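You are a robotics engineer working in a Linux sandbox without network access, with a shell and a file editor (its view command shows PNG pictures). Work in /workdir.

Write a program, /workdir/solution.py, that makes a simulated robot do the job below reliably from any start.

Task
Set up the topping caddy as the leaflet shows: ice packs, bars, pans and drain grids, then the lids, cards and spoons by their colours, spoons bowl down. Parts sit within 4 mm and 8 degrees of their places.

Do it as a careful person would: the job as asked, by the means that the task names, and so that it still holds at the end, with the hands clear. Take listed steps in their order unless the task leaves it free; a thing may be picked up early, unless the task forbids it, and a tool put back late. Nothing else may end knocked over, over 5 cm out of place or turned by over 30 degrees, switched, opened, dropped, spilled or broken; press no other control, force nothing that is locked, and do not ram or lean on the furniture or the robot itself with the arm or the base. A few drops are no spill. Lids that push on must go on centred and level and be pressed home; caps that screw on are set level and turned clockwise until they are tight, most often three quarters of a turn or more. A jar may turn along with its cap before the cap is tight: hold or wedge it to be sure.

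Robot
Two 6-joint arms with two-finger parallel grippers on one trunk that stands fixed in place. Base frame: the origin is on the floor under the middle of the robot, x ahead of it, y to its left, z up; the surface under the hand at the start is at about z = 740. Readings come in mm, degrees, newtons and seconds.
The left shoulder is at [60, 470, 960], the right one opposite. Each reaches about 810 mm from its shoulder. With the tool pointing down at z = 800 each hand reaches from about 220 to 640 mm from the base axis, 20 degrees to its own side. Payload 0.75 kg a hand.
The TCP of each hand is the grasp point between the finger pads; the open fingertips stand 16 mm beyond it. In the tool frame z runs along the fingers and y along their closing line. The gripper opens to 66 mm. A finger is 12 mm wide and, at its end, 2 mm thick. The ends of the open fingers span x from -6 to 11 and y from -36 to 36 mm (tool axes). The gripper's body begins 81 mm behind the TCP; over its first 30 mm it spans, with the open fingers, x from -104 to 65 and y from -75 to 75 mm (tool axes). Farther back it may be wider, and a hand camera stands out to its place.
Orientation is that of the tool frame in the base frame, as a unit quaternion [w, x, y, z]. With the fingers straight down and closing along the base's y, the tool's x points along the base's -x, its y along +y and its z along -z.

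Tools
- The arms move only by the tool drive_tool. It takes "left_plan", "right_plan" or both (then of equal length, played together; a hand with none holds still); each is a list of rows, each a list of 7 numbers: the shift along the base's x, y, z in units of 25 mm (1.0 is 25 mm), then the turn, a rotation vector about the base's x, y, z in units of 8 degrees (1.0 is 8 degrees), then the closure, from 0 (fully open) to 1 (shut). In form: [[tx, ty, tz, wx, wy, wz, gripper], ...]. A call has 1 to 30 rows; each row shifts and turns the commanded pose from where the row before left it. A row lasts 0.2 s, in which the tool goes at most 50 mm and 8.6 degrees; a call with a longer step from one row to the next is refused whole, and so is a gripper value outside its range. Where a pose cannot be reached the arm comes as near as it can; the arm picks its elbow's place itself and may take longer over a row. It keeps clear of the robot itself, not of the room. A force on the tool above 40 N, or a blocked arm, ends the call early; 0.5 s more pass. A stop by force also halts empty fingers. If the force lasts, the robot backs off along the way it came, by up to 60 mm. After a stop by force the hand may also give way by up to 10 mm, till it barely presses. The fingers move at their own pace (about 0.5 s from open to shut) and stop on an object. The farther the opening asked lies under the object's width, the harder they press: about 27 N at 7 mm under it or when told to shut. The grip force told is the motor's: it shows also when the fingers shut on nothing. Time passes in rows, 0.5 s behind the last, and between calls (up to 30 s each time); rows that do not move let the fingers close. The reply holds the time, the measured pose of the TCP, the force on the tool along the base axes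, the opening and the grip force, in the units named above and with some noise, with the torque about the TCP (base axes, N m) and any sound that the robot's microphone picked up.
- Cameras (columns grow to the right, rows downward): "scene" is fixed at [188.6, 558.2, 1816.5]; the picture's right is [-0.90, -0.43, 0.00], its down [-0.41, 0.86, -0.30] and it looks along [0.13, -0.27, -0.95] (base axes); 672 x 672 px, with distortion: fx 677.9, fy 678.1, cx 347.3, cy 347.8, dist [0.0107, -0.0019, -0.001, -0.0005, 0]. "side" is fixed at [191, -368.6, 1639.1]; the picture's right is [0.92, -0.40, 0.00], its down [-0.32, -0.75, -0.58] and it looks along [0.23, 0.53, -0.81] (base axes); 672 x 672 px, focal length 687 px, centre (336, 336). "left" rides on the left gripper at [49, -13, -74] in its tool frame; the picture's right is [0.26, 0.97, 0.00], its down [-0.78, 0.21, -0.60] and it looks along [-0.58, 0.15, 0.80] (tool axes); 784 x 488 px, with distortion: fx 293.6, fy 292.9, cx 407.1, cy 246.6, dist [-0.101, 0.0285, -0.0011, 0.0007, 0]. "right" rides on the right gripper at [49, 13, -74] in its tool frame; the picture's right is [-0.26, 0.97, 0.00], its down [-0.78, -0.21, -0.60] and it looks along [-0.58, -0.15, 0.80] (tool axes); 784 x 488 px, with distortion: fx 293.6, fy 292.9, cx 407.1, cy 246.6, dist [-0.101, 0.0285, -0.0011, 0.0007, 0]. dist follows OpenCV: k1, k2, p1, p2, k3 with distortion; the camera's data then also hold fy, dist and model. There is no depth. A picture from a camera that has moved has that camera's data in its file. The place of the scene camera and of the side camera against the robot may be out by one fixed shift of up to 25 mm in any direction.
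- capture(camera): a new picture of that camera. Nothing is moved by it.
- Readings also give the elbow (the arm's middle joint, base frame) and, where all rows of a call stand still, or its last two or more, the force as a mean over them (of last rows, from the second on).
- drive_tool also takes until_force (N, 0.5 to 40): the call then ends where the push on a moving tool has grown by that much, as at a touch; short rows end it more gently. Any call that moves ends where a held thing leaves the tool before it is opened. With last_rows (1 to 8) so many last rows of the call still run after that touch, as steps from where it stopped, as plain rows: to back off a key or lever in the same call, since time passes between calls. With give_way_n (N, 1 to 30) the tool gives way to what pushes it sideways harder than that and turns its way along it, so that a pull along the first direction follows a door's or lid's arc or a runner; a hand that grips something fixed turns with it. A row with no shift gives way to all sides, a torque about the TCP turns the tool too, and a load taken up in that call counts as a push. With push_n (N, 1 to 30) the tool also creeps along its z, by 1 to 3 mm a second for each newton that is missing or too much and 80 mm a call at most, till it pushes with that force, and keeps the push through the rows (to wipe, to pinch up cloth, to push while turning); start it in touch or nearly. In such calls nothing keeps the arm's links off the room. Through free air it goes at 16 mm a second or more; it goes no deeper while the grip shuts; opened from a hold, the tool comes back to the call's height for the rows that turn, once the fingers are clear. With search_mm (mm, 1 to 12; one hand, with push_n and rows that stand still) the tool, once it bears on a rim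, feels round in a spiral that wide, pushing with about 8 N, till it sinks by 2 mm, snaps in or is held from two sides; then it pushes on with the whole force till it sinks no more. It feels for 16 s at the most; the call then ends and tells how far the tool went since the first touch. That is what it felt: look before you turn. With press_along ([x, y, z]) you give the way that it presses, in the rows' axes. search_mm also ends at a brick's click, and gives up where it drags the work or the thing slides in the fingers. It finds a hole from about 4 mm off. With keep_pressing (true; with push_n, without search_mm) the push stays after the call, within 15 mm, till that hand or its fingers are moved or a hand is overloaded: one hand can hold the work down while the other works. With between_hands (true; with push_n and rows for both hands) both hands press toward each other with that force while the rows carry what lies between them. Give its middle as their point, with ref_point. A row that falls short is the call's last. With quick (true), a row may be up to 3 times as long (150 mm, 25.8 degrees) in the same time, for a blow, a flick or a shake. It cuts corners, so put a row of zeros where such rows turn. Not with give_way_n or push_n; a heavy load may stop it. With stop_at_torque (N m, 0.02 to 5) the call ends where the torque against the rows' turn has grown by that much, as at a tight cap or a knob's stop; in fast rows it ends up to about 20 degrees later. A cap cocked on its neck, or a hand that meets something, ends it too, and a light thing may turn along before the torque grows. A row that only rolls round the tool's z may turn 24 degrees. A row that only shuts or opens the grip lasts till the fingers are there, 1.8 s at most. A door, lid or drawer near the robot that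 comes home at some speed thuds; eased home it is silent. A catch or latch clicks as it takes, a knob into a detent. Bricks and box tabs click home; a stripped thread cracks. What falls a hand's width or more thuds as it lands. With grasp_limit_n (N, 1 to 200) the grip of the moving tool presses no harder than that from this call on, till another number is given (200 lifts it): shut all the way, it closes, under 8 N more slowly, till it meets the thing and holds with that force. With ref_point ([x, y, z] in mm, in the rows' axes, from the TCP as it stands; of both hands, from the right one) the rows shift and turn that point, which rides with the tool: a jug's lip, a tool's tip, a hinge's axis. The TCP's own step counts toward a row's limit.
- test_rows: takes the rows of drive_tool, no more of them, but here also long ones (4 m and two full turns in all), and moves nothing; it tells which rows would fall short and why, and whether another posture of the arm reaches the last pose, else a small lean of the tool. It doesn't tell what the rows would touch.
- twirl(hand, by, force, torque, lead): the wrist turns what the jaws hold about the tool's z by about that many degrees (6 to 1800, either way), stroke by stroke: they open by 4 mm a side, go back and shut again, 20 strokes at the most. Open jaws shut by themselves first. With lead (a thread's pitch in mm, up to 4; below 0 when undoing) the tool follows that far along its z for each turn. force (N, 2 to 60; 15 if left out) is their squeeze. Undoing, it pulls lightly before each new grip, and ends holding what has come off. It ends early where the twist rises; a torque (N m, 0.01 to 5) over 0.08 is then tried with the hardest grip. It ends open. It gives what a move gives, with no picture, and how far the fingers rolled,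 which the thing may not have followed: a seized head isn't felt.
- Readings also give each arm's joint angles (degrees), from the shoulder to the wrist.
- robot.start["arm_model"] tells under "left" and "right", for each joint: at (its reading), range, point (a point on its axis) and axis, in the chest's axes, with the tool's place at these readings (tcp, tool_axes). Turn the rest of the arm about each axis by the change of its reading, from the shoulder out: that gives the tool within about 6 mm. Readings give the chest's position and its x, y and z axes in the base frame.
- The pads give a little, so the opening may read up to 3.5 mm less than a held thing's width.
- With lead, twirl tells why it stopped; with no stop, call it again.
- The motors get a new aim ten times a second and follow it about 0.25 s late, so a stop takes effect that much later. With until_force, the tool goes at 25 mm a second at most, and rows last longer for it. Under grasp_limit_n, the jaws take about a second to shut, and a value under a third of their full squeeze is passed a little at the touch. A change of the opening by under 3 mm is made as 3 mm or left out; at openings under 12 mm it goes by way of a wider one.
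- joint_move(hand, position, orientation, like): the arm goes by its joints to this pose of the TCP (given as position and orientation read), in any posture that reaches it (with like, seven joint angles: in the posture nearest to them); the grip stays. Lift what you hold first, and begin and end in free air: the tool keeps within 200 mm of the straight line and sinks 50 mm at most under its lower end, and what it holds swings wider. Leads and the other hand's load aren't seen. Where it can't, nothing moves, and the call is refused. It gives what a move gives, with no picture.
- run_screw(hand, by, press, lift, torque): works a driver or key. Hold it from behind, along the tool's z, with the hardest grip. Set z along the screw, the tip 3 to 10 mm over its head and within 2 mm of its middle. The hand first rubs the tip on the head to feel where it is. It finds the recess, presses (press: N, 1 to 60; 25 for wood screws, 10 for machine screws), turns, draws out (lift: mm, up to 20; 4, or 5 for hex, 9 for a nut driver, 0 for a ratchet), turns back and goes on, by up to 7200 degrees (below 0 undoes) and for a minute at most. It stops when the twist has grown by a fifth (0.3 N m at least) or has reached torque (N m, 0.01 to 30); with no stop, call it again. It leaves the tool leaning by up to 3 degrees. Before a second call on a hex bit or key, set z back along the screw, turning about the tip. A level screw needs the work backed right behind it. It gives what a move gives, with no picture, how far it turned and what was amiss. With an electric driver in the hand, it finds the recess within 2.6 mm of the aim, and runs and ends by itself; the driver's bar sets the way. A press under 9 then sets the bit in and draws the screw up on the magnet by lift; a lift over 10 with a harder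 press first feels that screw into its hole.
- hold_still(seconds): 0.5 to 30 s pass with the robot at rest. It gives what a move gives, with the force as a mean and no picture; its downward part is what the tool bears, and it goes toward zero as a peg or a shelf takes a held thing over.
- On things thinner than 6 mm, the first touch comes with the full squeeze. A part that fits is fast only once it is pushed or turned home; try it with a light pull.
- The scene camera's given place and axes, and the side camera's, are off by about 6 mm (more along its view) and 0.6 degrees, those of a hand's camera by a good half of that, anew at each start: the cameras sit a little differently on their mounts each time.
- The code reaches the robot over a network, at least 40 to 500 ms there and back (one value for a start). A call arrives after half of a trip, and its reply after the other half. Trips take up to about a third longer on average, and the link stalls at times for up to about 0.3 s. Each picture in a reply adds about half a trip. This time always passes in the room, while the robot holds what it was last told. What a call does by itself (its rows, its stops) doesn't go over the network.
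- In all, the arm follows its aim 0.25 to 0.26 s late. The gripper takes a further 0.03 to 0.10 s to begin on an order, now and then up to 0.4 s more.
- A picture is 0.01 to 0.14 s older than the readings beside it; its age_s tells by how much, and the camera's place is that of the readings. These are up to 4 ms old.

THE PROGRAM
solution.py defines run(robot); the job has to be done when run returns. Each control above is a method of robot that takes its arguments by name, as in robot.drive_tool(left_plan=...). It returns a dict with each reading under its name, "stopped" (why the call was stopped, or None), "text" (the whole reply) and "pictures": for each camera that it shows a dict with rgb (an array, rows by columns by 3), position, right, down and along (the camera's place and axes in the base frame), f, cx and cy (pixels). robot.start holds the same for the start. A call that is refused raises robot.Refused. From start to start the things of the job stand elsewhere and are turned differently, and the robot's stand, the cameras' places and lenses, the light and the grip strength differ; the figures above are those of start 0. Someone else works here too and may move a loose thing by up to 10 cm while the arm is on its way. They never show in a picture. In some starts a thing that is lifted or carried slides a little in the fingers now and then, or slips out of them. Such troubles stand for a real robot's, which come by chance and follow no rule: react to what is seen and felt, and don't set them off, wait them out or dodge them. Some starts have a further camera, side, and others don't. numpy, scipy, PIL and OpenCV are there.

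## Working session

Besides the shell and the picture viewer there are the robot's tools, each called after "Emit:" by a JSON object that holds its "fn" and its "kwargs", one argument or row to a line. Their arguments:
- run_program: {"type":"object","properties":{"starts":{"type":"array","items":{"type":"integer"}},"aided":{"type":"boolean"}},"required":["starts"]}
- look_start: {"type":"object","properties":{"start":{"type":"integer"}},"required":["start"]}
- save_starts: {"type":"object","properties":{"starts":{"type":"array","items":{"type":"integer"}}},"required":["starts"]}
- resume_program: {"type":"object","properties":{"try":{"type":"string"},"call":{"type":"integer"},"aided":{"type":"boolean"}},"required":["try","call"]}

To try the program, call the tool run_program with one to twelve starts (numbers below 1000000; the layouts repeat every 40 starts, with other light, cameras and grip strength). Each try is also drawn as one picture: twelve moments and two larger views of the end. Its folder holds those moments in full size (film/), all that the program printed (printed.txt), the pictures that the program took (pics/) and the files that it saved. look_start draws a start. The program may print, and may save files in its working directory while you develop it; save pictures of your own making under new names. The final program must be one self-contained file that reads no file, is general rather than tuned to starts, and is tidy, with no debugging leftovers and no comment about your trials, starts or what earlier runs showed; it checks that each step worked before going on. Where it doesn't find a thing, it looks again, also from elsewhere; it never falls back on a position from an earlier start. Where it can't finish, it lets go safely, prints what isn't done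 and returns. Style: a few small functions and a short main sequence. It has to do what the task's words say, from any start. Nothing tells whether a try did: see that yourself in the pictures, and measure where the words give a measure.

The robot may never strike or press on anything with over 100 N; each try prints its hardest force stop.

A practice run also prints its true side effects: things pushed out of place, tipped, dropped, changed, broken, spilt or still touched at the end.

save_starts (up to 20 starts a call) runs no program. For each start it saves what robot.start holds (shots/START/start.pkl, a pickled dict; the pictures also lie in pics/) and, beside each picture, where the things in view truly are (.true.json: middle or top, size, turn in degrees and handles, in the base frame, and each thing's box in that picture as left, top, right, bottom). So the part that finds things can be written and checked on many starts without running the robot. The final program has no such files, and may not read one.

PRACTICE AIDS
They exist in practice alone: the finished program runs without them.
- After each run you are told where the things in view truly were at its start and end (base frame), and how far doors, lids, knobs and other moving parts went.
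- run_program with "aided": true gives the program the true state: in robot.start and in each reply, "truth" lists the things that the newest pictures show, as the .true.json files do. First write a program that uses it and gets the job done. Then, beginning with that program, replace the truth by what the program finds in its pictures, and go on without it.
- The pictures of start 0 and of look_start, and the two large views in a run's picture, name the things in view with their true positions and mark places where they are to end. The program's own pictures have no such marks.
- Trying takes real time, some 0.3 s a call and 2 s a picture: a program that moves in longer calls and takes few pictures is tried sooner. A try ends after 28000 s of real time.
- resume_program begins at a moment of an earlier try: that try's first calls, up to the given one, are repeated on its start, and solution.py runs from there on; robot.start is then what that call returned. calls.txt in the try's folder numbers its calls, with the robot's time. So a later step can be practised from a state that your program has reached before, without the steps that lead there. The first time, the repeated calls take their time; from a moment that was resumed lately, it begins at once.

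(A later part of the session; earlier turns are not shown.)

Emit:
{"fn": "run_program", "kwargs": {
  "starts": [0,1,2,3,5,6],
  "aided": true
}}

```text
start 0: the program ran to its end; ended at 2612 s after 1014 calls; force stops 1, the hardest at 40 N; side effects: none; picture: runs/014_start0/film.png
truly, at the start (base frame, mm): topping caddy middle [416.0, 248.0, 775.0], turned -22.0 degrees; ice pack middle [512.0, 42.0, 754.0], turned -93.0 degrees; pan bar middle [362.0, -138.0, 756.0], turned -90.0 degrees; ice pack middle [512.0, -36.0, 754.0], turned -87.0 degrees; pan bar middle [362.0, -174.0, 756.0], turned -90.0 degrees; topping pan middle [352.0, 660.0, 769.0], turned -90.0 degrees; drain grid middle [357.0, 44.0, 758.0], turned -90.0 degrees; yellow pan lid middle [493.0, 566.0, 758.0], turned -90.0 degrees; cheese card middle [584.0, 479.0, 764.0], turned -90.0 degrees; yellow topping spoon middle [530.0, -134.0, 753.0], turned 90.0 degrees; topping pan middle [352.0, 566.0, 769.0], turned -90.0 degrees; drain grid middle [357.0, -22.0, 758.0], turned -90.0 degrees; green pan lid middle [494.0, 472.0, 758.0], turned -90.0 degrees; chives card middle [583.0, 655.0, 764.0], turned -90.0 degrees; green topping spoon middle [530.0, -172.0, 753.0], turned 90.0 degrees; topping pan middle [353.0, 472.0, 769.0], turned -90.0 degrees
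truly, at the end (base frame, mm): topping caddy middle [424.0, 248.0, 775.0], turned -22.0 degrees; ice pack middle [380.0, 274.0, 762.0], turned -22.0 degrees; pan bar middle [391.0, 268.0, 804.0], turned -22.0 degrees; ice pack middle [473.0, 235.0, 762.0], turned -23.0 degrees; pan bar middle [462.0, 239.0, 804.0], turned -22.0 degrees; topping pan middle [499.0, 225.0, 799.0], turned 158.0 degrees; drain grid middle [359.0, 284.0, 792.0], turned -22.0 degrees; yellow pan lid middle [359.0, 284.0, 831.0], turned 158.0 degrees; cheese card middle [319.0, 195.0, 772.0], turned 158.0 degrees; yellow topping spoon middle [371.0, 283.0, 849.0], turned -126.0 degrees; topping pan middle [428.0, 254.0, 799.0], turned 158.0 degrees; drain grid middle [428.0, 255.0, 792.0], turned -22.0 degrees; green pan lid middle [429.0, 255.0, 831.0], turned 158.0 degrees; chives card middle [391.0, 165.0, 772.0], turned 158.0 degrees; green topping spoon middle [409.0, 326.0, 828.0], turned 10.0 degrees; topping pan middle [359.0, 283.0, 799.0], turned -22.0 degrees
to its place
there is no way to bring the red card to its place
there is no way to bring the red card to its place
there is no way to bring the red card to its place
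there is no way to bring the red card to its place
there is no way to bring the red card to its place
GIVE UP the red card is not in its place
the caddy was not where it had been
there is no way to bring the yellow spoon to its place
there is no way to bring the yellow spoon to its place
there is no way to bring the yellow spoon to its place
there is no way to bring the yellow spoon to its place
there is no way to bring the yellow spoon to its place
there is no way to bring the yellow spoon to its place
there is no way to bring the yellow spoon to its place
there is no way to bring the yellow spoon to its place
there is no way to bring the yellow spoon to its place
there is no way to bring the yellow spoon to its place
there is no way to bring the yellow spoon to its place
GIVE UP the yellow spoon is not in its place
the caddy was not where it had been
the caddy was not where it had been
there is no way to bring the green spoon to its place
there is no way to bring the green spoon to its place
there is no way to bring the green spoon to its place
there is no way to bring the green spoon to its place
there is no way to bring the green spoon to its place
there is no way to bring the green spoon to its place
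there is no way to bring the green spoon to its place
there is no way to bring the green spoon to its place
there is no way to bring the green spoon to its place
there is no way to bring the green spoon to its place
GIVE UP the green spoon is not in its place
there is no way to bring the red spoon to its place
there is no way to bring the red spoon to its place
there is no way to bring the red spoon to its place
there is no way to bring the red spoon to its place
there is no way to bring the red spoon to its place
there is no way to bring the red spoon to its place
there is no way to bring the red spoon to its place
there is no way to bring the red spoon to its place
there is no way to bring the red spoon to its place
there is no way to bring the red spoon to its place
there is no way to bring the red spoon to its place
there is no way to bring the red spoon to its place
there is no way to bring the red spoon to its place
there is no way to bring the red spoon to its place
GIVE UP the red spoon is not in its place
robot time 2612.0
calls 1014 real 1141 s, in robot 999 s, cpu 119 s alarm True

start 1: the program ran to its end; ended at 2060 s after 816 calls; force stops 1, the hardest at 43 N; side effects: caddy grid is still touched; picture: runs/014_start1/film.png
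truly, at the start (base frame, mm): topping caddy middle [461.0, 166.0, 775.0], turned 180.0 degrees; ice pack middle [520.0, -74.0, 754.0], turned -93.0 degrees; pan bar middle [369.0, -254.0, 756.0], turned -90.0 degrees; ice pack middle [520.0, -152.0, 754.0], turned -87.0 degrees; pan bar middle [369.0, -290.0, 756.0], turned -90.0 degrees; topping pan middle [358.0, 559.0, 769.0], turned -90.0 degrees; drain grid middle [365.0, -72.0, 758.0], turned -90.0 degrees; yellow pan lid middle [499.0, 465.0, 758.0], turned -90.0 degrees; cheese card middle [589.0, 377.0, 764.0], turned -90.0 degrees; yellow topping spoon middle [537.0, -250.0, 753.0], turned 90.0 degrees; topping pan middle [358.0, 465.0, 769.0], turned -90.0 degrees; drain grid middle [365.0, -138.0, 758.0], turned -90.0 degrees; green pan lid middle [499.0, 371.0, 758.0], turned -90.0 degrees; chives card middle [589.0, 553.0, 764.0], turned -90.0 degrees; green topping spoon middle [537.0, -288.0, 753.0], turned 90.0 degrees; topping pan middle [358.0, 371.0, 769.0], turned -90.0 degrees
truly, at the end (base frame, mm): topping caddy middle [461.0, 166.0, 775.0], turned 180.0 degrees; ice pack middle [512.0, 156.0, 762.0], turned 180.0 degrees; pan bar middle [498.0, 151.0, 797.0], turned 1.0 degrees; ice pack middle [412.0, 158.0, 762.0], turned 180.0 degrees; pan bar middle [423.0, 158.0, 804.0], turned -153.0 degrees; topping pan middle [387.0, 161.0, 799.0], turned -180.0 degrees; drain grid middle [537.0, 195.0, 834.0], turned 5.0 degrees; yellow pan lid middle [499.0, 465.0, 758.0], turned -90.0 degrees; cheese card middle [589.0, 377.0, 764.0], turned -90.0 degrees; yellow topping spoon middle [537.0, -250.0, 753.0], turned 90.0 degrees; topping pan middle [460.0, 159.0, 804.0], turned 1.0 degrees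; drain grid middle [365.0, -138.0, 758.0], turned -90.0 degrees; green pan lid middle [499.0, 371.0, 758.0], turned -90.0 degrees; chives card middle [589.0, 553.0, 764.0], turned -90.0 degrees; green topping spoon middle [537.0, -288.0, 753.0], turned 90.0 degrees; topping pan middle [539.0, 160.0, 804.0], turned 0.0 degrees
he left arm does not settle
the drain grid has slid in the fingers
the drain grid has slid in the fingers
the caddy was not where it had been
the caddy was not where it had been
the left arm is held up
the left arm is held up
the left arm did not get through: stopped in row 8 (left hand): the force on the tool passed its limit at 43 N (the readings are from after the stop); the commanded pose is now the measured one
GIVE UP the drain grid is not in its place
Traceback (most recent call last):
  File "solution.py", line 1747, in run
    try: _run(robot)
         ~~~~^^^^^^^
  File "solution.py", line 1648, in run
    fill(table, arms, slot)
    ~~~~^^^^^^^^^^^^^^^^^^^
  File "solution.py", line 1735, in fill
    try: _fill(table,arms,slot); _say('DONE',str(slot.thing),slot.error(table),'true',_true(slot,table))
         ~~~~~^^^^^^^^^^^^^^^^^
  File "solution.py", line 1628, in fill
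    advance(table, arms, slot)
    ~~~~~~~^^^^^^^^^^^^^^^^^^^
  File "solution.py", line 1611, in advance
    how, offer, taking = plan(table, arms, slot, holding or ways_to_take(table, arms, thing))
                         ~~~~^^^^^^^^^^^^^^^^^^^^^^^^^^^^^^^^^^^^^^^^^^^^^^^^^^^^^^^^^^^^^^^^
  File "solution.py", line 1666, in g
    try: r=f(*a,**k)
           ~^^^^^^^^
  File "solution.py", line 1214, in plan
    direct = cheapest(ways_to_seat(table, slot, givers) if slot.shape is not SPOON or slot.thing.place is None else [])
                      ~~~~~~~~~~~~^^^^^^^^^^^^^^^^^^^^^
  File "solution.py", line 1156, in ways_to_seat
    goals, thing, seated = slot.goals(table), slot.thing, []
                           ~~~~~~~~~~^^^^^^^
  File "solution.py", line 1079, in goals
    place = place @ from_twist(self.pan.error(table) * (1, 1, 0, 0, 0, 1) * (1 if self.shape is LID else 0.6))
                               ~~~~~~~~~~~~~~^^^^^^^
  File "solution.py", line 1072, in error
    return min((offset(place @ middle, self.thing.place @ turned(z=turn) @ middle) for turn in self.shape.turns),
  File "solution.py", line 1072, in <genexpr>
    return min((offset(place @ middle, self.thing.place @ turned(z=turn) @ middle) for turn in self.shape.turns),
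                                       ~~~~~~~~~~~~~~~~~^~~~~~~~~~~~~~~~
ValueError: matmul: Input operand 0 does not have enough dimensions (has 0, gufunc core with signature (n?,k),(k,m?)->(n?,m?) requires 1)

robot time 2059.7
calls 816 real 874 s, in robot 737 s, cpu 107 s alarm True

start 2: the program ran to its end; ended at 1737 s after 683 calls; force stops 0; side effects: none; picture: runs/014_start2/film.png
truly, at the start (base frame, mm): topping caddy middle [465.0, 78.0, 775.0], turned -164.0 degrees; ice pack middle [562.0, -139.0, 754.0], turned -91.0 degrees; pan bar middle [420.0, -325.0, 756.0], turned -88.0 degrees; ice pack middle [565.0, -217.0, 754.0], turned -85.0 degrees; pan bar middle [421.0, -361.0, 756.0], turned -88.0 degrees; topping pan middle [408.0, 459.0, 769.0], turned -90.0 degrees; drain grid middle [407.0, -143.0, 758.0], turned -88.0 degrees; yellow pan lid middle [549.0, 365.0, 758.0], turned -90.0 degrees; cheese card middle [639.0, 277.0, 764.0], turned -90.0 degrees; yellow topping spoon middle [587.0, -314.0, 753.0], turned 92.0 degrees; topping pan middle [408.0, 365.0, 769.0], turned -90.0 degrees; drain grid middle [410.0, -209.0, 758.0], turned -88.0 degrees; green pan lid middle [549.0, 271.0, 758.0], turned -90.0 degrees; chives card middle [639.0, 453.0, 764.0], turned -90.0 degrees; green topping spoon middle [588.0, -352.0, 753.0], turned 92.0 degrees; topping pan middle [408.0, 271.0, 769.0], turned -90.0 degrees
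truly, at the end (base frame, mm): topping caddy middle [465.0, 78.0, 775.0], turned -164.0 degrees; ice pack middle [514.0, 82.0, 762.0], turned 16.0 degrees; pan bar middle [420.0, -325.0, 756.0], turned -88.0 degrees; ice pack middle [419.0, 58.0, 762.0], turned 16.0 degrees; pan bar middle [421.0, -361.0, 756.0], turned -88.0 degrees; topping pan middle [469.0, 70.0, 799.0], turned 16.0 degrees; drain grid middle [393.0, -15.0, 827.0], turned -88.0 degrees; yellow pan lid middle [549.0, 365.0, 758.0], turned -90.0 degrees; cheese card middle [639.0, 277.0, 764.0], turned -90.0 degrees; yellow topping spoon middle [358.0, 15.0, 813.0], turned -162.0 degrees; topping pan middle [542.0, 92.0, 799.0], turned 16.0 degrees; drain grid middle [469.0, 70.0, 792.0], turned 16.0 degrees; green pan lid middle [549.0, 271.0, 758.0], turned -90.0 degrees; chives card middle [639.0, 453.0, 764.0], turned -90.0 degrees; green topping spoon middle [588.0, -352.0, 753.0], turned 92.0 degrees; topping pan middle [408.0, 271.0, 769.0], turned -90.0 degrees
 grid to its place
there is no way to bring the drain grid to its place
there is no way to bring the drain grid to its place
there is no way to bring the drain grid to its place
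there is no way to bring the drain grid to its place
there is no way to bring the drain grid to its place
there is no way to bring the drain grid to its place
there is no way to bring the drain grid to its place
GIVE UP the drain grid is not in its place
the right arm does not settle
Traceback (most recent call last):
  File "solution.py", line 1747, in run
    try: _run(robot)
         ~~~~^^^^^^^
  File "solution.py", line 1648, in run
    fill(table, arms, slot)
    ~~~~^^^^^^^^^^^^^^^^^^^
  File "solution.py", line 1735, in fill
    try: _fill(table,arms,slot); _say('DONE',str(slot.thing),slot.error(table),'true',_true(slot,table))
         ~~~~~^^^^^^^^^^^^^^^^^
  File "solution.py", line 1628, in fill
    advance(table, arms, slot)
    ~~~~~~~^^^^^^^^^^^^^^^^^^^
  File "solution.py", line 1611, in advance
    how, offer, taking = plan(table, arms, slot, holding or ways_to_take(table, arms, thing))
                         ~~~~^^^^^^^^^^^^^^^^^^^^^^^^^^^^^^^^^^^^^^^^^^^^^^^^^^^^^^^^^^^^^^^^
  File "solution.py", line 1666, in g
    try: r=f(*a,**k)
           ~^^^^^^^^
  File "solution.py", line 1214, in plan
    direct = cheapest(ways_to_seat(table, slot, givers) if slot.shape is not SPOON or slot.thing.place is None else [])
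                      ~~~~~~~~~~~~^^^^^^^^^^^^^^^^^^^^^
  File "solution.py", line 1156, in ways_to_seat
    goals, thing, seated = slot.goals(table), slot.thing, []
                           ~~~~~~~~~~^^^^^^^
  File "solution.py", line 1079, in goals
    place = place @ from_twist(self.pan.error(table) * (1, 1, 0, 0, 0, 1) * (1 if self.shape is LID else 0.6))
                               ~~~~~~~~~~~~~~^^^^^^^
  File "solution.py", line 1072, in error
    return min((offset(place @ middle, self.thing.place @ turned(z=turn) @ middle) for turn in self.shape.turns),
  File "solution.py", line 1072, in <genexpr>
    return min((offset(place @ middle, self.thing.place @ turned(z=turn) @ middle) for turn in self.shape.turns),
                                       ~~~~~~~~~~~~~~~~~^~~~~~~~~~~~~~~~
ValueError: matmul: Input operand 0 does not have enough dimensions (has 0, gufunc core with signature (n?,k),(k,m?)->(n?,m?) requires 1)

robot time 1736.3
calls 683 real 720 s, in robot 580 s, cpu 112 s alarm True

start 3: the program ran to its end; ended at 4346 s after 1774 calls; force stops 16, the hardest at 50 N; side effects: none; picture: runs/014_start3/film.png
truly, at the start (base frame, mm): topping caddy middle [474.0, 202.0, 775.0], turned 11.0 degrees; ice pack middle [580.0, -12.0, 754.0], turned -95.0 degrees; pan bar middle [422.0, -185.0, 756.0], turned -92.0 degrees; ice pack middle [577.0, -90.0, 754.0], turned -89.0 degrees; pan bar middle [390.0, -256.0, 755.0], turned -125.0 degrees; topping pan middle [408.0, 609.0, 769.0], turned -90.0 degrees; drain grid middle [425.0, -3.0, 758.0], turned -92.0 degrees; yellow pan lid middle [549.0, 515.0, 758.0], turned -90.0 degrees; cheese card middle [639.0, 427.0, 764.0], turned -90.0 degrees; yellow topping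 spoon middle [590.0, -188.0, 753.0], turned 88.0 degrees; topping pan middle [408.0, 515.0, 769.0], turned -90.0 degrees; drain grid middle [422.0, -69.0, 758.0], turned -92.0 degrees; green pan lid middle [549.0, 421.0, 758.0], turned -90.0 degrees; chives card middle [639.0, 603.0, 764.0], turned -90.0 degrees; green topping spoon middle [588.0, -226.0, 753.0], turned 88.0 degrees; topping pan middle [408.0, 421.0, 769.0], turned -90.0 degrees
truly, at the end (base frame, mm): topping caddy middle [475.0, 207.0, 775.0], turned 8.0 degrees; ice pack middle [581.0, -13.0, 754.0], turned -96.0 degrees; pan bar middle [436.0, 208.0, 804.0], turned 8.0 degrees; ice pack middle [523.0, 221.0, 762.0], turned 8.0 degrees; pan bar middle [391.0, -257.0, 755.0], turned -125.0 degrees; topping pan middle [551.0, 224.0, 799.0], turned -172.0 degrees; drain grid middle [399.0, 205.0, 792.0], turned 8.0 degrees; yellow pan lid middle [400.0, 206.0, 831.0], turned -171.0 degrees; cheese card middle [382.0, 153.0, 828.0], turned 164.0 degrees; yellow topping spoon middle [512.0, 211.0, 797.0], turned 160.0 degrees; topping pan middle [472.0, 216.0, 803.0], turned -172.0 degrees; drain grid middle [388.0, 114.0, 778.0], turned -80.0 degrees; green pan lid middle [511.0, 444.0, 758.0], turned 90.0 degrees; chives card middle [476.0, 194.0, 784.0], turned -172.0 degrees; green topping spoon middle [370.0, 341.0, 743.0], turned 95.0 degrees; topping pan middle [399.0, 205.0, 799.0], turned 9.0 degrees
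 is no way to bring the red card to its place
there is no way to bring the red card to its place
there is no way to bring the red card to its place
there is no way to bring the red card to its place
there is no way to bring the red card to its place
there is no way to bring the red card to its place
there is no way to bring the red card to its place
there is no way to bring the red card to its place
there is no way to bring the red card to its place
there is no way to bring the red card to its place
GIVE UP the red card is not in its place
the yellow spoon is not where it was
the yellow spoon is not to be found
the yellow spoon is not to be found
the yellow spoon is not to be found
the yellow spoon is not to be found
the yellow spoon is not to be found
the yellow spoon is not to be found
the yellow spoon is not to be found
the yellow spoon is not to be found
the yellow spoon is not to be found
the yellow spoon is not to be found
the yellow spoon is not to be found
the yellow spoon is not to be found
the yellow spoon is not to be found
GIVE UP the yellow spoon is not in its place
the caddy was not where it had been
there is no way to bring the green spoon to its place
there is no way to bring the green spoon to its place
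there is no way to bring the green spoon to its place
there is no way to bring the green spoon to its place
there is no way to bring the green spoon to its place
there is no way to bring the green spoon to its place
there is no way to bring the green spoon to its place
there is no way to bring the green spoon to its place
there is no way to bring the green spoon to its place
there is no way to bring the green spoon to its place
there is no way to bring the green spoon to its place
GIVE UP the green spoon is not in its place
the caddy was not where it had been
there is no way to bring the red spoon to its place
there is no way to bring the red spoon to its place
there is no way to bring the red spoon to its place
there is no way to bring the red spoon to its place
there is no way to bring the red spoon to its place
there is no way to bring the red spoon to its place
there is no way to bring the red spoon to its place
there is no way to bring the red spoon to its place
there is no way to bring the red spoon to its place
there is no way to bring the red spoon to its place
there is no way to bring the red spoon to its place
GIVE UP the red spoon is not in its place
robot time 4346.1
calls 1774 real 2026 s, in robot 1794 s, cpu 216 s alarm True

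start 5: the program ran to its end; ended at 3956 s after 1386 calls; force stops 8, the hardest at 54 N; side effects: none; picture: runs/014_start5/film.png
truly, at the start (base frame, mm): topping caddy middle [507.0, 225.0, 775.0], turned -85.0 degrees; ice pack middle [570.0, -3.0, 754.0], turned -96.0 degrees; pan bar middle [411.0, -174.0, 756.0], turned -93.0 degrees; ice pack middle [566.0, -81.0, 754.0], turned -90.0 degrees; pan bar middle [409.0, -210.0, 756.0], turned -93.0 degrees; topping pan middle [408.0, 609.0, 769.0], turned -90.0 degrees; drain grid middle [416.0, 8.0, 758.0], turned -93.0 degrees; yellow pan lid middle [549.0, 515.0, 758.0], turned -90.0 degrees; cheese card middle [639.0, 427.0, 764.0], turned -90.0 degrees; yellow topping spoon middle [578.0, -180.0, 753.0], turned 87.0 degrees; topping pan middle [408.0, 515.0, 769.0], turned -90.0 degrees; drain grid middle [412.0, -58.0, 758.0], turned -93.0 degrees; green pan lid middle [549.0, 421.0, 758.0], turned -90.0 degrees; chives card middle [639.0, 603.0, 764.0], turned -90.0 degrees; green topping spoon middle [576.0, -218.0, 753.0], turned 87.0 degrees; topping pan middle [408.0, 421.0, 769.0], turned -90.0 degrees
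truly, at the end (base frame, mm): topping caddy middle [512.0, 224.0, 775.0], turned -83.0 degrees; ice pack middle [514.0, 273.0, 762.0], turned -83.0 degrees; pan bar middle [514.0, 262.0, 804.0], turned 97.0 degrees; ice pack middle [527.0, 175.0, 762.0], turned 98.0 degrees; pan bar middle [525.0, 187.0, 804.0], turned 97.0 degrees; topping pan middle [527.0, 148.0, 799.0], turned 97.0 degrees; drain grid middle [512.0, 300.0, 792.0], turned -83.0 degrees; yellow pan lid middle [469.0, 501.0, 758.0], turned -91.0 degrees; cheese card middle [414.0, 288.0, 772.0], turned 97.0 degrees; yellow topping spoon middle [432.0, 327.0, 758.0], turned 5.0 degrees; topping pan middle [518.0, 224.0, 799.0], turned 97.0 degrees; drain grid middle [696.0, 212.0, 758.0], turned -149.0 degrees; green pan lid middle [551.0, 421.0, 758.0], turned -91.0 degrees; chives card middle [424.0, 213.0, 772.0], turned 97.0 degrees; green topping spoon middle [512.0, 277.0, 830.0], turned -27.0 degrees; topping pan middle [510.0, 298.0, 799.0], turned -83.0 degrees
d pose is now the measured one
the left arm did not get through: stopped in row 9 (left hand): the force on the tool passed its limit at 54 N (the readings are from after the stop); the commanded pose is now the measured one
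the left arm did not get through: stopped in row 9 (left hand): the force on the tool passed its limit at 52 N (the readings are from after the stop); the commanded pose is now the measured one
GIVE UP the red card is not in its place
the caddy was not where it had been
there is no way to bring the yellow spoon to its place
there is no way to bring the yellow spoon to its place
there is no way to bring the yellow spoon to its place
there is no way to bring the yellow spoon to its place
there is no way to bring the yellow spoon to its place
there is no way to bring the yellow spoon to its place
there is no way to bring the yellow spoon to its place
there is no way to bring the yellow spoon to its place
there is no way to bring the yellow spoon to its place
there is no way to bring the yellow spoon to its place
there is no way to bring the yellow spoon to its place
GIVE UP the yellow spoon is not in its place
the green spoon has slid in the fingers
the green spoon has slid in the fingers
the green spoon has slid in the fingers
the green spoon has slid in the fingers
there is no way to bring the green spoon to its place
there is no way to bring the green spoon to its place
there is no way to bring the green spoon to its place
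there is no way to bring the green spoon to its place
there is no way to bring the green spoon to its place
there is no way to bring the green spoon to its place
there is no way to bring the green spoon to its place
there is no way to bring the green spoon to its place
GIVE UP the green spoon is not in its place
the red spoon has slid in the fingers
the red spoon has slid in the fingers
there is no way to bring the red spoon to its place
there is no way to bring the red spoon to its place
there is no way to bring the red spoon to its place
there is no way to bring the red spoon to its place
there is no way to bring the red spoon to its place
there is no way to bring the red spoon to its place
there is no way to bring the red spoon to its place
there is no way to bring the red spoon to its place
there is no way to bring the red spoon to its place
there is no way to bring the red spoon to its place
GIVE UP the red spoon is not in its place
robot time 3956.3
calls 1386 real 1698 s, in robot 1518 s, cpu 161 s alarm True

start 6: the program ran to its end; ended at 3759 s after 1440 calls; force stops 0; side effects: caddy spoon cheese on the floor; picture: runs/014_start6/film.png
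truly, at the start (base frame, mm): topping caddy middle [468.0, 129.0, 775.0], turned 83.0 degrees; ice pack middle [580.0, -107.0, 754.0], turned -93.0 degrees; pan bar middle [429.0, -286.0, 756.0], turned -90.0 degrees; ice pack middle [580.0, -185.0, 754.0], turned -87.0 degrees; pan bar middle [429.0, -322.0, 756.0], turned -90.0 degrees; topping pan middle [408.0, 509.0, 769.0], turned -90.0 degrees; drain grid middle [425.0, -104.0, 758.0], turned -90.0 degrees; yellow pan lid middle [549.0, 415.0, 758.0], turned -90.0 degrees; cheese card middle [639.0, 327.0, 764.0], turned -90.0 degrees; yellow topping spoon middle [597.0, -283.0, 753.0], turned 90.0 degrees; topping pan middle [408.0, 415.0, 769.0], turned -90.0 degrees; drain grid middle [425.0, -170.0, 758.0], turned -90.0 degrees; green pan lid middle [549.0, 321.0, 758.0], turned -90.0 degrees; chives card middle [639.0, 503.0, 764.0], turned -90.0 degrees; green topping spoon middle [596.0, -321.0, 753.0], turned 90.0 degrees; topping pan middle [408.0, 321.0, 769.0], turned -90.0 degrees
truly, at the end (base frame, mm): topping caddy middle [467.0, 129.0, 775.0], turned 83.0 degrees; ice pack middle [455.0, 80.0, 762.0], turned 83.0 degrees; pan bar middle [429.0, -286.0, 756.0], turned -90.0 degrees; ice pack middle [467.0, 177.0, 762.0], turned 83.0 degrees; pan bar middle [429.0, -322.0, 756.0], turned -90.0 degrees; topping pan middle [471.0, 207.0, 799.0], turned 83.0 degrees; drain grid middle [546.0, 155.0, 776.0], turned -7.0 degrees; yellow pan lid middle [454.0, 57.0, 831.0], turned -96.0 degrees; cheese card middle [641.0, 327.0, 764.0], turned -90.0 degrees; yellow topping spoon middle [-87.0, 544.0, 3.0], turned 81.0 degrees; topping pan middle [462.0, 134.0, 799.0], turned -96.0 degrees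; drain grid middle [462.0, 133.0, 792.0], turned -96.0 degrees; green pan lid middle [463.0, 133.0, 831.0], turned -96.0 degrees; chives card middle [607.0, 142.0, 741.0], turned -106.0 degrees; green topping spoon middle [596.0, -321.0, 753.0], turned 90.0 degrees; topping pan middle [453.0, 58.0, 799.0], turned -96.0 degrees
ed card to its place
there is no way to bring the red card to its place
there is no way to bring the red card to its place
GIVE UP the red card is not in its place
the caddy was not where it had been
there is no way to bring the yellow spoon to its place
there is no way to bring the yellow spoon to its place
there is no way to bring the yellow spoon to its place
there is no way to bring the yellow spoon to its place
there is no way to bring the yellow spoon to its place
there is no way to bring the yellow spoon to its place
there is no way to bring the yellow spoon to its place
there is no way to bring the yellow spoon to its place
there is no way to bring the yellow spoon to its place
there is no way to bring the yellow spoon to its place
there is no way to bring the yellow spoon to its place
GIVE UP the yellow spoon is not in its place
there is no way to bring the green spoon to its place
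there is no way to bring the green spoon to its place
there is no way to bring the green spoon to its place
there is no way to bring the green spoon to its place
there is no way to bring the green spoon to its place
there is no way to bring the green spoon to its place
there is no way to bring the green spoon to its place
there is no way to bring the green spoon to its place
there is no way to bring the green spoon to its place
there is no way to bring the green spoon to its place
there is no way to bring the green spoon to its place
there is no way to bring the green spoon to its place
there is no way to bring the green spoon to its place
there is no way to bring the green spoon to its place
GIVE UP the green spoon is not in its place
there is no way to bring the red spoon to its place
there is no way to bring the red spoon to its place
there is no way to bring the red spoon to its place
there is no way to bring the red spoon to its place
there is no way to bring the red spoon to its place
there is no way to bring the red spoon to its place
there is no way to bring the red spoon to its place
there is no way to bring the red spoon to its place
there is no way to bring the red spoon to its place
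there is no way to bring the red spoon to its place
there is no way to bring the red spoon to its place
there is no way to bring the red spoon to its place
there is no way to bring the red spoon to its place
there is no way to bring the red spoon to its place
GIVE UP the red spoon is not in its place
robot time 3758.6
calls 1440 real 1576 s, in robot 1429 s, cpu 119 s alarm True
```

```bash
cd /workdir && cat > dev/sm.sh <<'E'
#!/bin/bash
# sm.sh RUN_startS [n] : compact story of a try
grep -E "FILL|DONE|PRINT|TEXT|LOWER|SEEN" /workdir/runs/$1/log.txt | sed -E 's/^ *[0-9]+ +[0-9]+ //; s/ +/ /g; s/array//g; s/np.float64//g; s/\(the readings.*//; s/approached as far as the arm can//' | awk '{k=$0; sub(/^c[0-9]+ /,"",k); if(k!=p) print; p=k}' | cut -c1-170 | head -${2:-200}
E
chmod +x dev/sm.sh; dev/sm.sh 014_start0 110
```

```text
c51 FILL blue ice pack -50
c60 PRINT the fingers met something at the blue ice pack
c88 -> ('LOWER', 'blue ice pack', True, (1.0), 'true', (([-0.9, 1.6, 0. ]), 'yaw', 0.0, 'tilt', 1))
c94 SEEN blue ice pack [-0.9 1.5 -1.3 -0.6 0.7 -0. ] true (([-0.9, 1.6, 0. ]), 'yaw', 0.0, 'tilt', 0)
c94 DONE blue ice pack [-0.9 1.5 -1.3 -0.6 0.7 -0. ] true (([-0.9, 1.6, 0. ]), 'yaw', 0.0, 'tilt', 0)
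c94 FILL blue ice pack 50
c113 -> ('LOWER', 'blue ice pack', True, (0.6), 'true', None)
c143 -> ('LOWER', 'blue ice pack', True, (0.4), 'true', (([0.9, 0.6, 1. ]), 'yaw', 0.0, 'tilt', 1))
c149 SEEN blue ice pack [ 0.3 1.3 0.2 -0.5 1.6 -0.6] true (([0.9, 0.6, 0. ]), 'yaw', 0.0, 'tilt', 0)
c149 DONE blue ice pack [ 0.3 1.3 0.2 -0.5 1.6 -0.6] true (([0.9, 0.6, 0. ]), 'yaw', 0.0, 'tilt', 0)
c149 FILL bar -38
c169 -> ('LOWER', 'bar', True, (1.7), 'true', None)
c190 -> ('LOWER', 'bar', False, (12.8), 'true', (([2.7, 0.3, 6. ]), 'yaw', 1.0, 'tilt', 6))
c199 -> ('LOWER', 'bar', False, (8.8), 'true', (([1.4, 0.9, 6. ]), 'yaw', -1.0, 'tilt', 6))
c208 -> ('LOWER', 'bar', False, (8.5), 'true', (([1. , 1.8, 6. ]), 'yaw', 0.0, 'tilt', 6))
c215 -> ('LOWER', 'bar', True, (0.0), 'true', (([ 0.8, -0.4, 2. ]), 'yaw', 0.0, 'tilt', 4))
c221 SEEN bar [-0.1 -0.7 0.5 -0.8 0.2 -0.5] true (([ 0.8, -0.4, 0. ]), 'yaw', -1.0, 'tilt', 0)
c221 DONE bar [-0.1 -0.7 0.5 -0.8 0.2 -0.5] true (([ 0.8, -0.4, 0. ]), 'yaw', -1.0, 'tilt', 0)
c221 FILL bar 38
c242 -> ('LOWER', 'bar', True, (3.3), 'true', (([-75.2, -0.4, 0. ]), 'yaw', -1.0, 'tilt', 0))
c268 -> ('LOWER', 'bar', False, (4.9), 'true', (([ 1.4, -3. , 6. ]), 'yaw', 0.0, 'tilt', 6))
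c277 -> ('LOWER', 'bar', True, (0.8), 'true', (([ 0.6, -1.1, 0. ]), 'yaw', 0.0, 'tilt', 1))
c283 SEEN bar [ 0.8 -0.1 -0.3 -0.1 -2.5 -0.2] true (([ 0.2, -0.2, 0. ]), 'yaw', 0.0, 'tilt', 0)
c283 DONE bar [ 0.8 -0.1 -0.3 -0.1 -2.5 -0.2] true (([ 0.2, -0.2, 0. ]), 'yaw', 0.0, 'tilt', 0)
c283 FILL pan -76.0
c305 -> ('LOWER', 'pan', True, (0.2), 'true', (([-0.9, 1.8, 0. ]), 'yaw', 0.0, 'tilt', 0))
c311 SEEN pan [-1. 0.4 -0.1 0.1 0. 0.2] true (([-0.9, 1.8, 0. ]), 'yaw', 0.0, 'tilt', 0)
c311 DONE pan [-1. 0.4 -0.1 0.1 0. 0.2] true (([-0.9, 1.8, 0. ]), 'yaw', 0.0, 'tilt', 0)
c311 FILL pan 0.0
c322 TEXT stopped in row 16 (left hand): the held thing left the tool; the commanded pose is now the measured one
c322 PRINT the pan slipped out of the left hand
c354 PRINT the pan is not to be found
c445 PRINT the fingers met something at the pan
c469 -> ('LOWER', 'pan', True, (0.3), 'true', (([0.2, 0.6, 0. ]), 'yaw', -1.0, 'tilt', 0))
c475 SEEN pan [ 0. 0.3 0.7 0.2 0.2 -0.6] true (([0.2, 0.6, 0. ]), 'yaw', -1.0, 'tilt', 0)
c475 DONE pan [ 0. 0.3 0.7 0.2 0.2 -0.6] true (([0.2, 0.6, 0. ]), 'yaw', -1.0, 'tilt', 0)
c475 FILL pan 76.0
c498 -> ('LOWER', 'pan', True, (1.5), 'true', (([-0.4, 0.9, 0. ]), 'yaw', 0.0, 'tilt', 0))
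c504 SEEN pan [-0.2 1.1 -0.1 0.2 0.3 0.3] true (([-0.4, 0.9, 0. ]), 'yaw', 0.0, 'tilt', 0)
c504 DONE pan [-0.2 1.1 -0.1 0.2 0.3 0.3] true (([-0.4, 0.9, 0. ]), 'yaw', 0.0, 'tilt', 0)
c504 FILL drain grid -76.0
c515 PRINT the fingers met something at the drain grid
c537 -> ('LOWER', 'drain grid', True, (1.3), 'true', (([-0.9, 1.8, 0.5]), 'yaw', 0.0, 'tilt', 0))
c543 SEEN drain grid [-0.9 0.7 0.9 0.2 0.6 0.4] true (([-0.9, 1.8, 0.5]), 'yaw', 0.0, 'tilt', 0)
c543 DONE drain grid [-0.9 0.7 0.9 0.2 0.6 0.4] true (([-0.9, 1.8, 0.5]), 'yaw', 0.0, 'tilt', 0)
c543 FILL drain grid 0.0
c569 -> ('LOWER', 'drain grid', True, (1.0), 'true', (([-0.2, 1.5, 0.5]), 'yaw', 0.0, 'tilt', 0))
c575 SEEN drain grid [ 0.1 0.6 0.9 0.2 -0.1 -0.2] true (([-0.2, 1.5, 0.5]), 'yaw', 0.0, 'tilt', 0)
c575 DONE drain grid [ 0.1 0.6 0.9 0.2 -0.1 -0.2] true (([-0.2, 1.5, 0.5]), 'yaw', 0.0, 'tilt', 0)
c575 FILL drain grid 76.0
c602 -> ('LOWER', 'drain grid', False, (23.1), 'true', (([-76.2, 1.5, 0.5]), 'yaw', 0.0, 'tilt', 0))
c609 PRINT the left arm does not settle
c617 -> ('LOWER', 'drain grid', True, (-1.2), 'true', (([-73.5, 0.4, 0.5]), 'yaw', 1.0, 'tilt', 0))
c620 PRINT the left arm is held up
c620 PRINT there is no way to bring the drain grid to its place
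c620 PRINT GIVE UP the drain grid is not in its place
c620 FILL yellow lid -76.0
c632 PRINT the fingers met something at the yellow lid
c650 -> ('LOWER', 'yellow lid', True, (1.4), 'true', (([0. , 2.2, 1.5]), 'yaw', 0.0, 'tilt', 0))
c656 SEEN yellow lid [-3.4 2.4 0.8 0.4 -0.2 -0.1] true (([-3.1, 2. , 0.5]), 'yaw', 0.0, 'tilt', 0)
c673 -> ('LOWER', 'yellow lid', True, (2.4), 'true', (([1.3, 1.7, 1.5]), 'yaw', 0.0, 'tilt', 1))
c679 SEEN yellow lid [ 1.8 1.8 1. -0.5 -0.4 0.3] true (([2.2, 2. , 0.5]), 'yaw', 0.0, 'tilt', 0)
c679 DONE yellow lid [ 1.8 1.8 1. -0.5 -0.4 0.3] true (([2.2, 2. , 0.5]), 'yaw', 0.0, 'tilt', 0)
c679 FILL green lid 0.0
c698 -> ('LOWER', 'green lid', True, (0.4), 'true', (([-0.2, 1.5, 1.5]), 'yaw', 0.0, 'tilt', 0))
c704 SEEN green lid [-0.1 1.3 0.5 0.3 -0.1 -0.2] true (([0.2, 0.6, 0.5]), 'yaw', 0.0, 'tilt', 0)
c704 DONE green lid [-0.1 1.3 0.5 0.3 -0.1 -0.2] true (([0.2, 0.6, 0.5]), 'yaw', 0.0, 'tilt', 0)
c704 FILL red lid 76.0
c722 -> ('LOWER', 'red lid', False, (8.4), 'true', (([-75.8, 0.6, 0.5]), 'yaw', 0.0, 'tilt', 0))
c728 -> ('LOWER', 'red lid', True, (2.0), 'true', (([-75.8, 0.6, 0.5]), 'yaw', 0.0, 'tilt', 0))
c734 SEEN red lid [1.5 1.1 0.7 0.3 0.1 0.4] true (([-75.8, 0.6, 0.5]), 'yaw', 0.0, 'tilt', 0)
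c734 DONE red lid [1.5 1.1 0.7 0.3 0.1 0.4] true (([-75.8, 0.6, 0.5]), 'yaw', 0.0, 'tilt', 0)
c734 FILL yellow card -76.0
c757 -> ('LOWER', 'yellow card', True, (0.1), 'true', (([-1.5, 0.6, 1. ]), 'yaw', 0.0, 'tilt', 0))
c763 SEEN yellow card [-1. 0.1 0.9 -0.3 0. 0.2] true (([-1.5, 0.6, 0. ]), 'yaw', 0.0, 'tilt', 0)
c763 DONE yellow card [-1. 0.1 0.9 -0.3 0. 0.2] true (([-1.5, 0.6, 0. ]), 'yaw', 0.0, 'tilt', 0)
c763 FILL green card 0.0
c786 -> ('LOWER', 'green card', False, (15.6), 'true', (([ 1.4, 0.2, 11. ]), 'yaw', 0.0, 'tilt', 6))
c795 -> ('LOWER', 'green card', False, (16.7), 'true', (([ 0.1, 0.7, 14. ]), 'yaw', 0.0, 'tilt', 2))
c804 -> ('LOWER', 'green card', False, (17.8), 'true', (([ 1.6, 2.4, 14. ]), 'yaw', 0.0, 'tilt', 2))
c813 -> ('LOWER', 'green card', False, (17.8), 'true', (([-0.8, 0.3, 8. ]), 'yaw', 0.0, 'tilt', 13))
c822 -> ('LOWER', 'green card', False, (16.5), 'true', (([ 0.1, 0.7, 14. ]), 'yaw', 0.0, 'tilt', 3))
c831 -> ('LOWER', 'green card', False, (4.5), 'true', (([-0.4, -0.6, 0. ]), 'yaw', 0.0, 'tilt', 1))
c833 PRINT the green card does not go in
c842 -> ('LOWER', 'green card', False, (16.2), 'true', (([ 0.5, -0.2, 9. ]), 'yaw', 0.0, 'tilt', 12))
c848 -> ('LOWER', 'green card', False, (16.3), 'true', (([ 0.5, -0.2, 14. ]), 'yaw', 1.0, 'tilt', 3))
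c857 -> ('LOWER', 'green card', False, (15.1), 'true', (([ 1. , 1.1, 14. ]), 'yaw', 0.0, 'tilt', 2))
c868 -> ('LOWER', 'green card', True, (2.7), 'true', (([ 0.5, -0.2, 0. ]), 'yaw', 0.0, 'tilt', 1))
c874 SEEN green card [ 0.5 -0.1 1.6 0.1 0.1 -0.2] true (([ 0.5, -0.2, 0. ]), 'yaw', 0.0, 'tilt', 0)
c874 DONE green card [ 0.5 -0.1 1.6 0.1 0.1 -0.2] true (([ 0.5, -0.2, 0. ]), 'yaw', 0.0, 'tilt', 0)
c874 FILL red card 76.0
c897 -> ('LOWER', 'red card', False, (13.7), 'true', (([-75.5, -0.2, 0. ]), 'yaw', 0.0, 'tilt', 0))
c908 -> ('LOWER', 'red card', True, (0.5), 'true', (([-75.5, -0.2, 0. ]), 'yaw', 0.0, 'tilt', 0))
c914 PRINT the red card is not where it was
c939 PRINT the left arm does not settle
c942 PRINT the left arm did not get through: stopped in row 6 (left hand): the force on the tool passed its limit at 40 N 
c944 PRINT the red card has slid in the fingers
c944 PRINT there is no way to bring the red card to its place
c944 PRINT GIVE UP the red card is not in its place
c945 FILL yellow spoon -76.0
c976 PRINT the caddy was not where it had been
c976 PRINT there is no way to bring the yellow spoon to its place
c976 PRINT GIVE UP the yellow spoon is not in its place
c977 FILL green spoon 0.0
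c1008 PRINT the caddy was not where it had been
c1012 PRINT there is no way to bring the green spoon to its place
c1012 PRINT GIVE UP the green spoon is not in its place
c1013 FILL red spoon 76.0
c1013 PRINT there is no way to bring the red spoon to its place
c1013 PRINT GIVE UP the red spoon is not in its place
```

```bash
cd /workdir && cat > dev/lg.sh <<'E'
#!/bin/bash
# lg.sh RUN_startS from to : the log between two calls
awk -v a=$2 -v b=$3 '{c=substr($3,2)+0} $3 ~ /^c[0-9]+$/ && c>=a && c<=b' /workdir/runs/$1/log.txt | sed -E 's/^ *[0-9]+ +[0-9]+ //; s/ +/ /g; s/array//g; s/np.float64//g; s/\[ /[/g; s/ \]/]/g' | cut -c1-${4:-175}
E
chmod +x dev/lg.sh; dev/lg.sh 014_start0 51 62; echo; dev/lg.sh 014_start0 182 192; echo;  dev/lg.sh 014_start0 509 515; echo; dev/lg.sh 014_start0 592 604
```

```text
c51 R follow [335.7 -518.6 980.] d 177 miss [1.5 1.8 1.1] [-0.3 -0.2 0.4] q [-9 -13 119 1 71 0] gap 66.0 F [4 0 0]
c51 fit#87 tray pic [40, 42, 44, 46, 48, 50] sup 0.91 n 180 [0.1 0.6 0.2 0.3 -0.1 -0.2]
c51 -> 
c51 FILL blue ice pack -50
c51 plan 
c51 -> ('seat', 'left', (3.6), ([370. , 270.7, 752. , 0. , 0. , -22.2]), 'hold', ([-0. , 5.3, 23.3, 122. , 122. , -10.7]))
c51 pick 
c52 L follow [447.4 14.4 808.9] d 544 miss [-2.3 0.9 0.3] [-0.1 0.4 0.2] q [-66 61 52 56 72 -103] gap 66.0 F [-2 5 2]
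c54 L follow [495.4 44. 820.5] d 59 miss [0.7 -0.2 0.5] [-0.1 -0.5 0.2] q [-47 58 43 9 71 -48] gap 66.0 F [1 -1 1]
c55 fit#121 blue ice pack pic [53, 55] sup 0.99 n 256 [-0.1 -1.9 0.7 -1.3 -1.2 0.]
c55 fit#122 blue ice pack pic [53, 55] sup 0.98 n 256 [-0.1 -1.9 0.7 -1.4 -1.5 -0.]
c55 fit#123 blue ice pack pic [55] sup 1.00 n 157 [0. 0. -0. 0. -0.1 -0.]
c55 close_on 
c56 L settle [501.5 41.2 786.4] d 35 miss [1.3 -0.8 -3.9] [-0.1 -0.3 -0.6] q [-48 63 39 11 69 -48] gap 61.0 F [3 -2 1]
c57 L settle [501.5 41.2 786.4] d 4 miss [0.5 -1.2 5.1] [-0.2 -0.1 0.2] q [-48 62 39 10 70 -49] gap 61.0 F [0 0 1]
c58 L settle [501.5 41.2 786.4] d 5 miss [0.1 0.4 0.3] [-0.1 -0. -0.1] q [-48 62 40 10 69 -48] gap 61.0 F [3 -2 1]
c59 L creep [504.8 40.5 766.7] d 20 miss [-3. 1.8 -0.6] [0.2 0.3 -0.] q [-47 65 39 10 67 -48] gap 61.0 F [-6 5 1]
c60 L follow [498.2 41.9 806.1] d 40 miss [-2.9 4.4 -4.5] [0.7 0.7 0.1] q [-48 60 42 10 70 -48] gap 61.0 F [2 -3 -3]
c60 PRINT the fingers met something at the blue ice pack
c60 plan 
c60 -> ('seat', 'left', (3.1), ([370. , 270.7, 752. , 0. , 0. , 157.8]), 'hold', ([-0. , -0.6, 22. , 119.3, -119.3, 15.7]))
c60 pick 
c61 L follow [449.8 14.1 810.] d 56 miss [-0.8 -1.5 1.6] [-0.1 0.2 0.3] q [-66 62 49 56 73 -142] gap 66.0 F [-3 8 1]

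c182 fit#177 bar pic [182] sup 0.81 n 108 [-0.9 -0.1 0.5 0.1 -1.1 0.1]
c182 fit#178 bar pic [182] sup 0.80 n 109 [-1.1 0.1 2.2 0.3 -2.1 0.3]
c182 plan 
c182 -> ('seat', 'left', (0.3), ([382.3, 266.2, 798.1, 0.2, 0. , 157.9]), 'hold', ([-0.1, -16.3, 19.9, 126.8, -126.6, 1.]))
c182 seat 
c183 L follow [388.6 281.2 852.] d 287 miss [0.1 -1.7 -0.9] [-0. 0.2 0.1] q [-32 16 111 6 52 77] gap 11.0 F [5 -3 -2]
c184 fit#179 bar pic [184] sup 0.79 n 117 [-0.6 0. -0.4 0.6 -2.3 0.6]
c184 fit#180 bar pic [184] sup 0.75 n 119 [0.5 0. -1.9 1.5 -1. 0.6]
c184 fit#181 caddy pic [184] sup 0.97 n 274 [-0.7 -0.3 0.3 0. 0.2 0.]
c184 lower 
c185 L settle [387.3 280.7 832.4] d 19 miss [0.2 -0.5 1.1] [-0.4 -0.3 -0.1] q [-33 18 113 7 48 75] gap 10.8 F [0 -2 4]
c186 L settle [387.3 280.7 832.4] d 1 miss [-0.4 -1. -0.5] [0.5 0.3 -0.2] q [-33 19 112 8 49 74] gap 10.8 F [-1 -1 2]
c187 L settle [387.3 280.7 832.4] d 1 miss [-1. 1.8 -0.5] [0.2 0.2 0.2] q [-33 18 113 8 49 74] gap 10.8 F [1 -2 1]
c188 L settle [387.3 280.7 832.4] d 2 miss [0.1 -0.3 0.4] [0.1 0.1 -0.] q [-33 18 112 8 49 74] gap 10.8 F [0 0 0]
c189 L creep [387.3 280.7 815.9] d 17 miss [0.5 -0.1 5.9] [0.1 -0.3 0.6] q [-33 20 113 8 47 73] gap 10.8 F [-6 2 20]
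c190 fit#182 bar pic [190] sup 0.71 n 119 [-0.6 0.4 -0.3 -0.8 -7.7 -0.2]
c190 fit#183 bar pic [190] sup 0.85 n 119 [-0. 0.4 0.7 -2.8 -6.6 -0.9]
c190 -> ('LOWER', 'bar', False, (12.8), 'true', (([2.7, 0.3, 6.]), 'yaw', 1.0, 'tilt', 6))
c191 L creep [389. 281.3 836.4] d 15 miss [0.3 -0.4 -1.] [-0. -0.1 0.3] q [-33 18 112 8 49 73] gap 10.8 F [0 0 -4]
c192 fit#184 bar pic [192] sup 0.78 n 122 [0. 0.1 0.1 -0.8 0. -0.1]
c192 fit#185 bar pic [192] sup 0.74 n 121 [0.1 0. -0.4 -1.6 -1. -0.1]
c192 lower 

c509 L settle [361.6 39.9 793.7] d 34 miss [0.9 -1. 0.9] [-0.1 -0.1 0.] q [-57 46 70 5 63 31] gap 16.3 F [0 0 2]
c510 L settle [361.6 39.9 793.7] d 2 miss [-1.4 1.5 -2.7] [0.3 0.2 -0.1] q [-57 46 70 5 63 31] gap 16.3 F [-3 5 0]
c511 L settle [361.6 39.9 793.7] d 3 miss [1. -0.9 1.3] [-0.4 -0.3 0.] q [-57 46 70 5 63 31] gap 16.3 F [1 -1 1]
c512 L settle [361.6 39.9 793.7] d 2 miss [0.9 -0.3 0.8] [0.1 -0.1 0.2] q [-57 46 70 5 63 31] gap 16.3 F [0 -1 2]
c513 L settle [361.6 39.9 793.7] d 1 miss [-1.1 0.4 -0.8] [0.1 -0.1 -0.] q [-57 46 70 5 63 31] gap 16.3 F [0 0 1]
c514 L creep [361.6 40. 773.7] d 19 miss [1.9 -3.7 14.7] [-1.1 -0.4 -0.2] q [-57 47 70 4 62 31] gap 16.8 F [-3 5 21]
c515 L follow [361.7 39.9 813.7] d 26 miss [0.6 -2.2 -0.6] [-0.6 0. 0.] q [-57 44 69 4 65 31] gap 16.3 F [0 0 -2]
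c515 PRINT the fingers met something at the drain grid
c515 plan 
c515 -> ('seat', 'left', (1.7), ([345.7, 282.3, 777.3, 0.2, -0.5, 157.7]), 'hold', ([-5.4, -0. , 29. , 178.5, 0. , 23.5]))
c515 pick 

c592 L settle [484.8 224.9 856.4] d 18 miss [-1. 0.7 -0.] [-0.2 -0.1 0.2] q [-32 26 96 8 44 -14] gap 3.8 F [1 0 1]
c593 L settle [484.8 224.9 856.4] d 1 miss [0.4 0.7 -2.4] [0.3 -0. 0.] q [-33 26 95 8 44 -15] gap 3.8 F [-1 1 1]
c594 L settle [484.8 224.9 856.4] d 2 miss [1.3 -0.6 1.4] [-0.2 0.2 -0.1] q [-32 26 95 7 44 -14] gap 3.8 F [0 -1 2]
c595 L settle [484.8 224.9 856.4] d 2 miss [-0.9 -0.1 -1.2] [-0. 0. -0.] q [-33 26 95 8 44 -14] gap 3.8 F [0 -1 1]
c596 L settle [484.8 224.9 856.4] d 1 miss [-0.5 -0.1 0.3] [-0.2 -0.3 -0.] q [-33 26 96 8 43 -14] gap 3.8 F [1 0 1]
c597 L creep [484.8 224.9 845.4] d 11 miss [-0.9 1.7 0.7] [0.3 0.4 -0.1] q [-32 27 96 8 43 -14] gap 3.8 F [-1 0 2]
c598 fit#377 drain grid pic [598] sup 0.99 n 168 [-0.5 0.1 -0.4 -0.1 -0.4 -0.]
c598 fit#378 drain grid pic [598] sup 0.99 n 168 [0.1 -0. -0.2 -0.1 -0.3 -0.]
c599 L creep [484.8 224.9 831.4] d 15 miss [-0.1 1.3 -0.3] [0.5 0.4 0.2] q [-33 29 96 8 41 -15] gap 3.8 F [-1 0 2]
c600 L creep [484.8 224.9 817.4] d 14 miss [-0.1 0.4 -0.2] [0.3 0. 0.] q [-33 30 97 8 38 -15] gap 3.8 F [2 0 2]
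c601 L creep [484.8 224.9 804.9] d 12 miss [0. -0. 3.] [0.1 0.1 -0.2] q [-33 31 97 8 37 -15] gap 3.8 F [-1 1 7]
c602 fit#379 drain grid pic [602] sup 0.54 n 163 [-2.4 0. -0.3 -0.3 1.8 0.1]
c602 fit#380 drain grid pic [602] sup 0.48 n 160 [-2.3 -0. 0.7 -0.3 -0.6 0.1]
c602 -> ('LOWER', 'drain grid', False, (23.1), 'true', (([-76.2, 1.5, 0.5]), 'yaw', 0.0, 'tilt', 0))
c603 L creep [485. 225.4 846.4] d 39 miss [-0.7 -0.7 0.5] [0. 0.2 -0.2] q [-33 27 95 8 43 -14] gap 3.8 F [1 0 -3]
c604 fit#388 drain grid pic [604] sup 0.85 n 236 [2.2 -0.2 0.3 -0. 1.3 -0.2]
c604 fit#389 drain grid pic [604] sup 0.89 n 235 [1.3 -0.8 3.8 0.7 1.3 -0.]
c604 lower 
```

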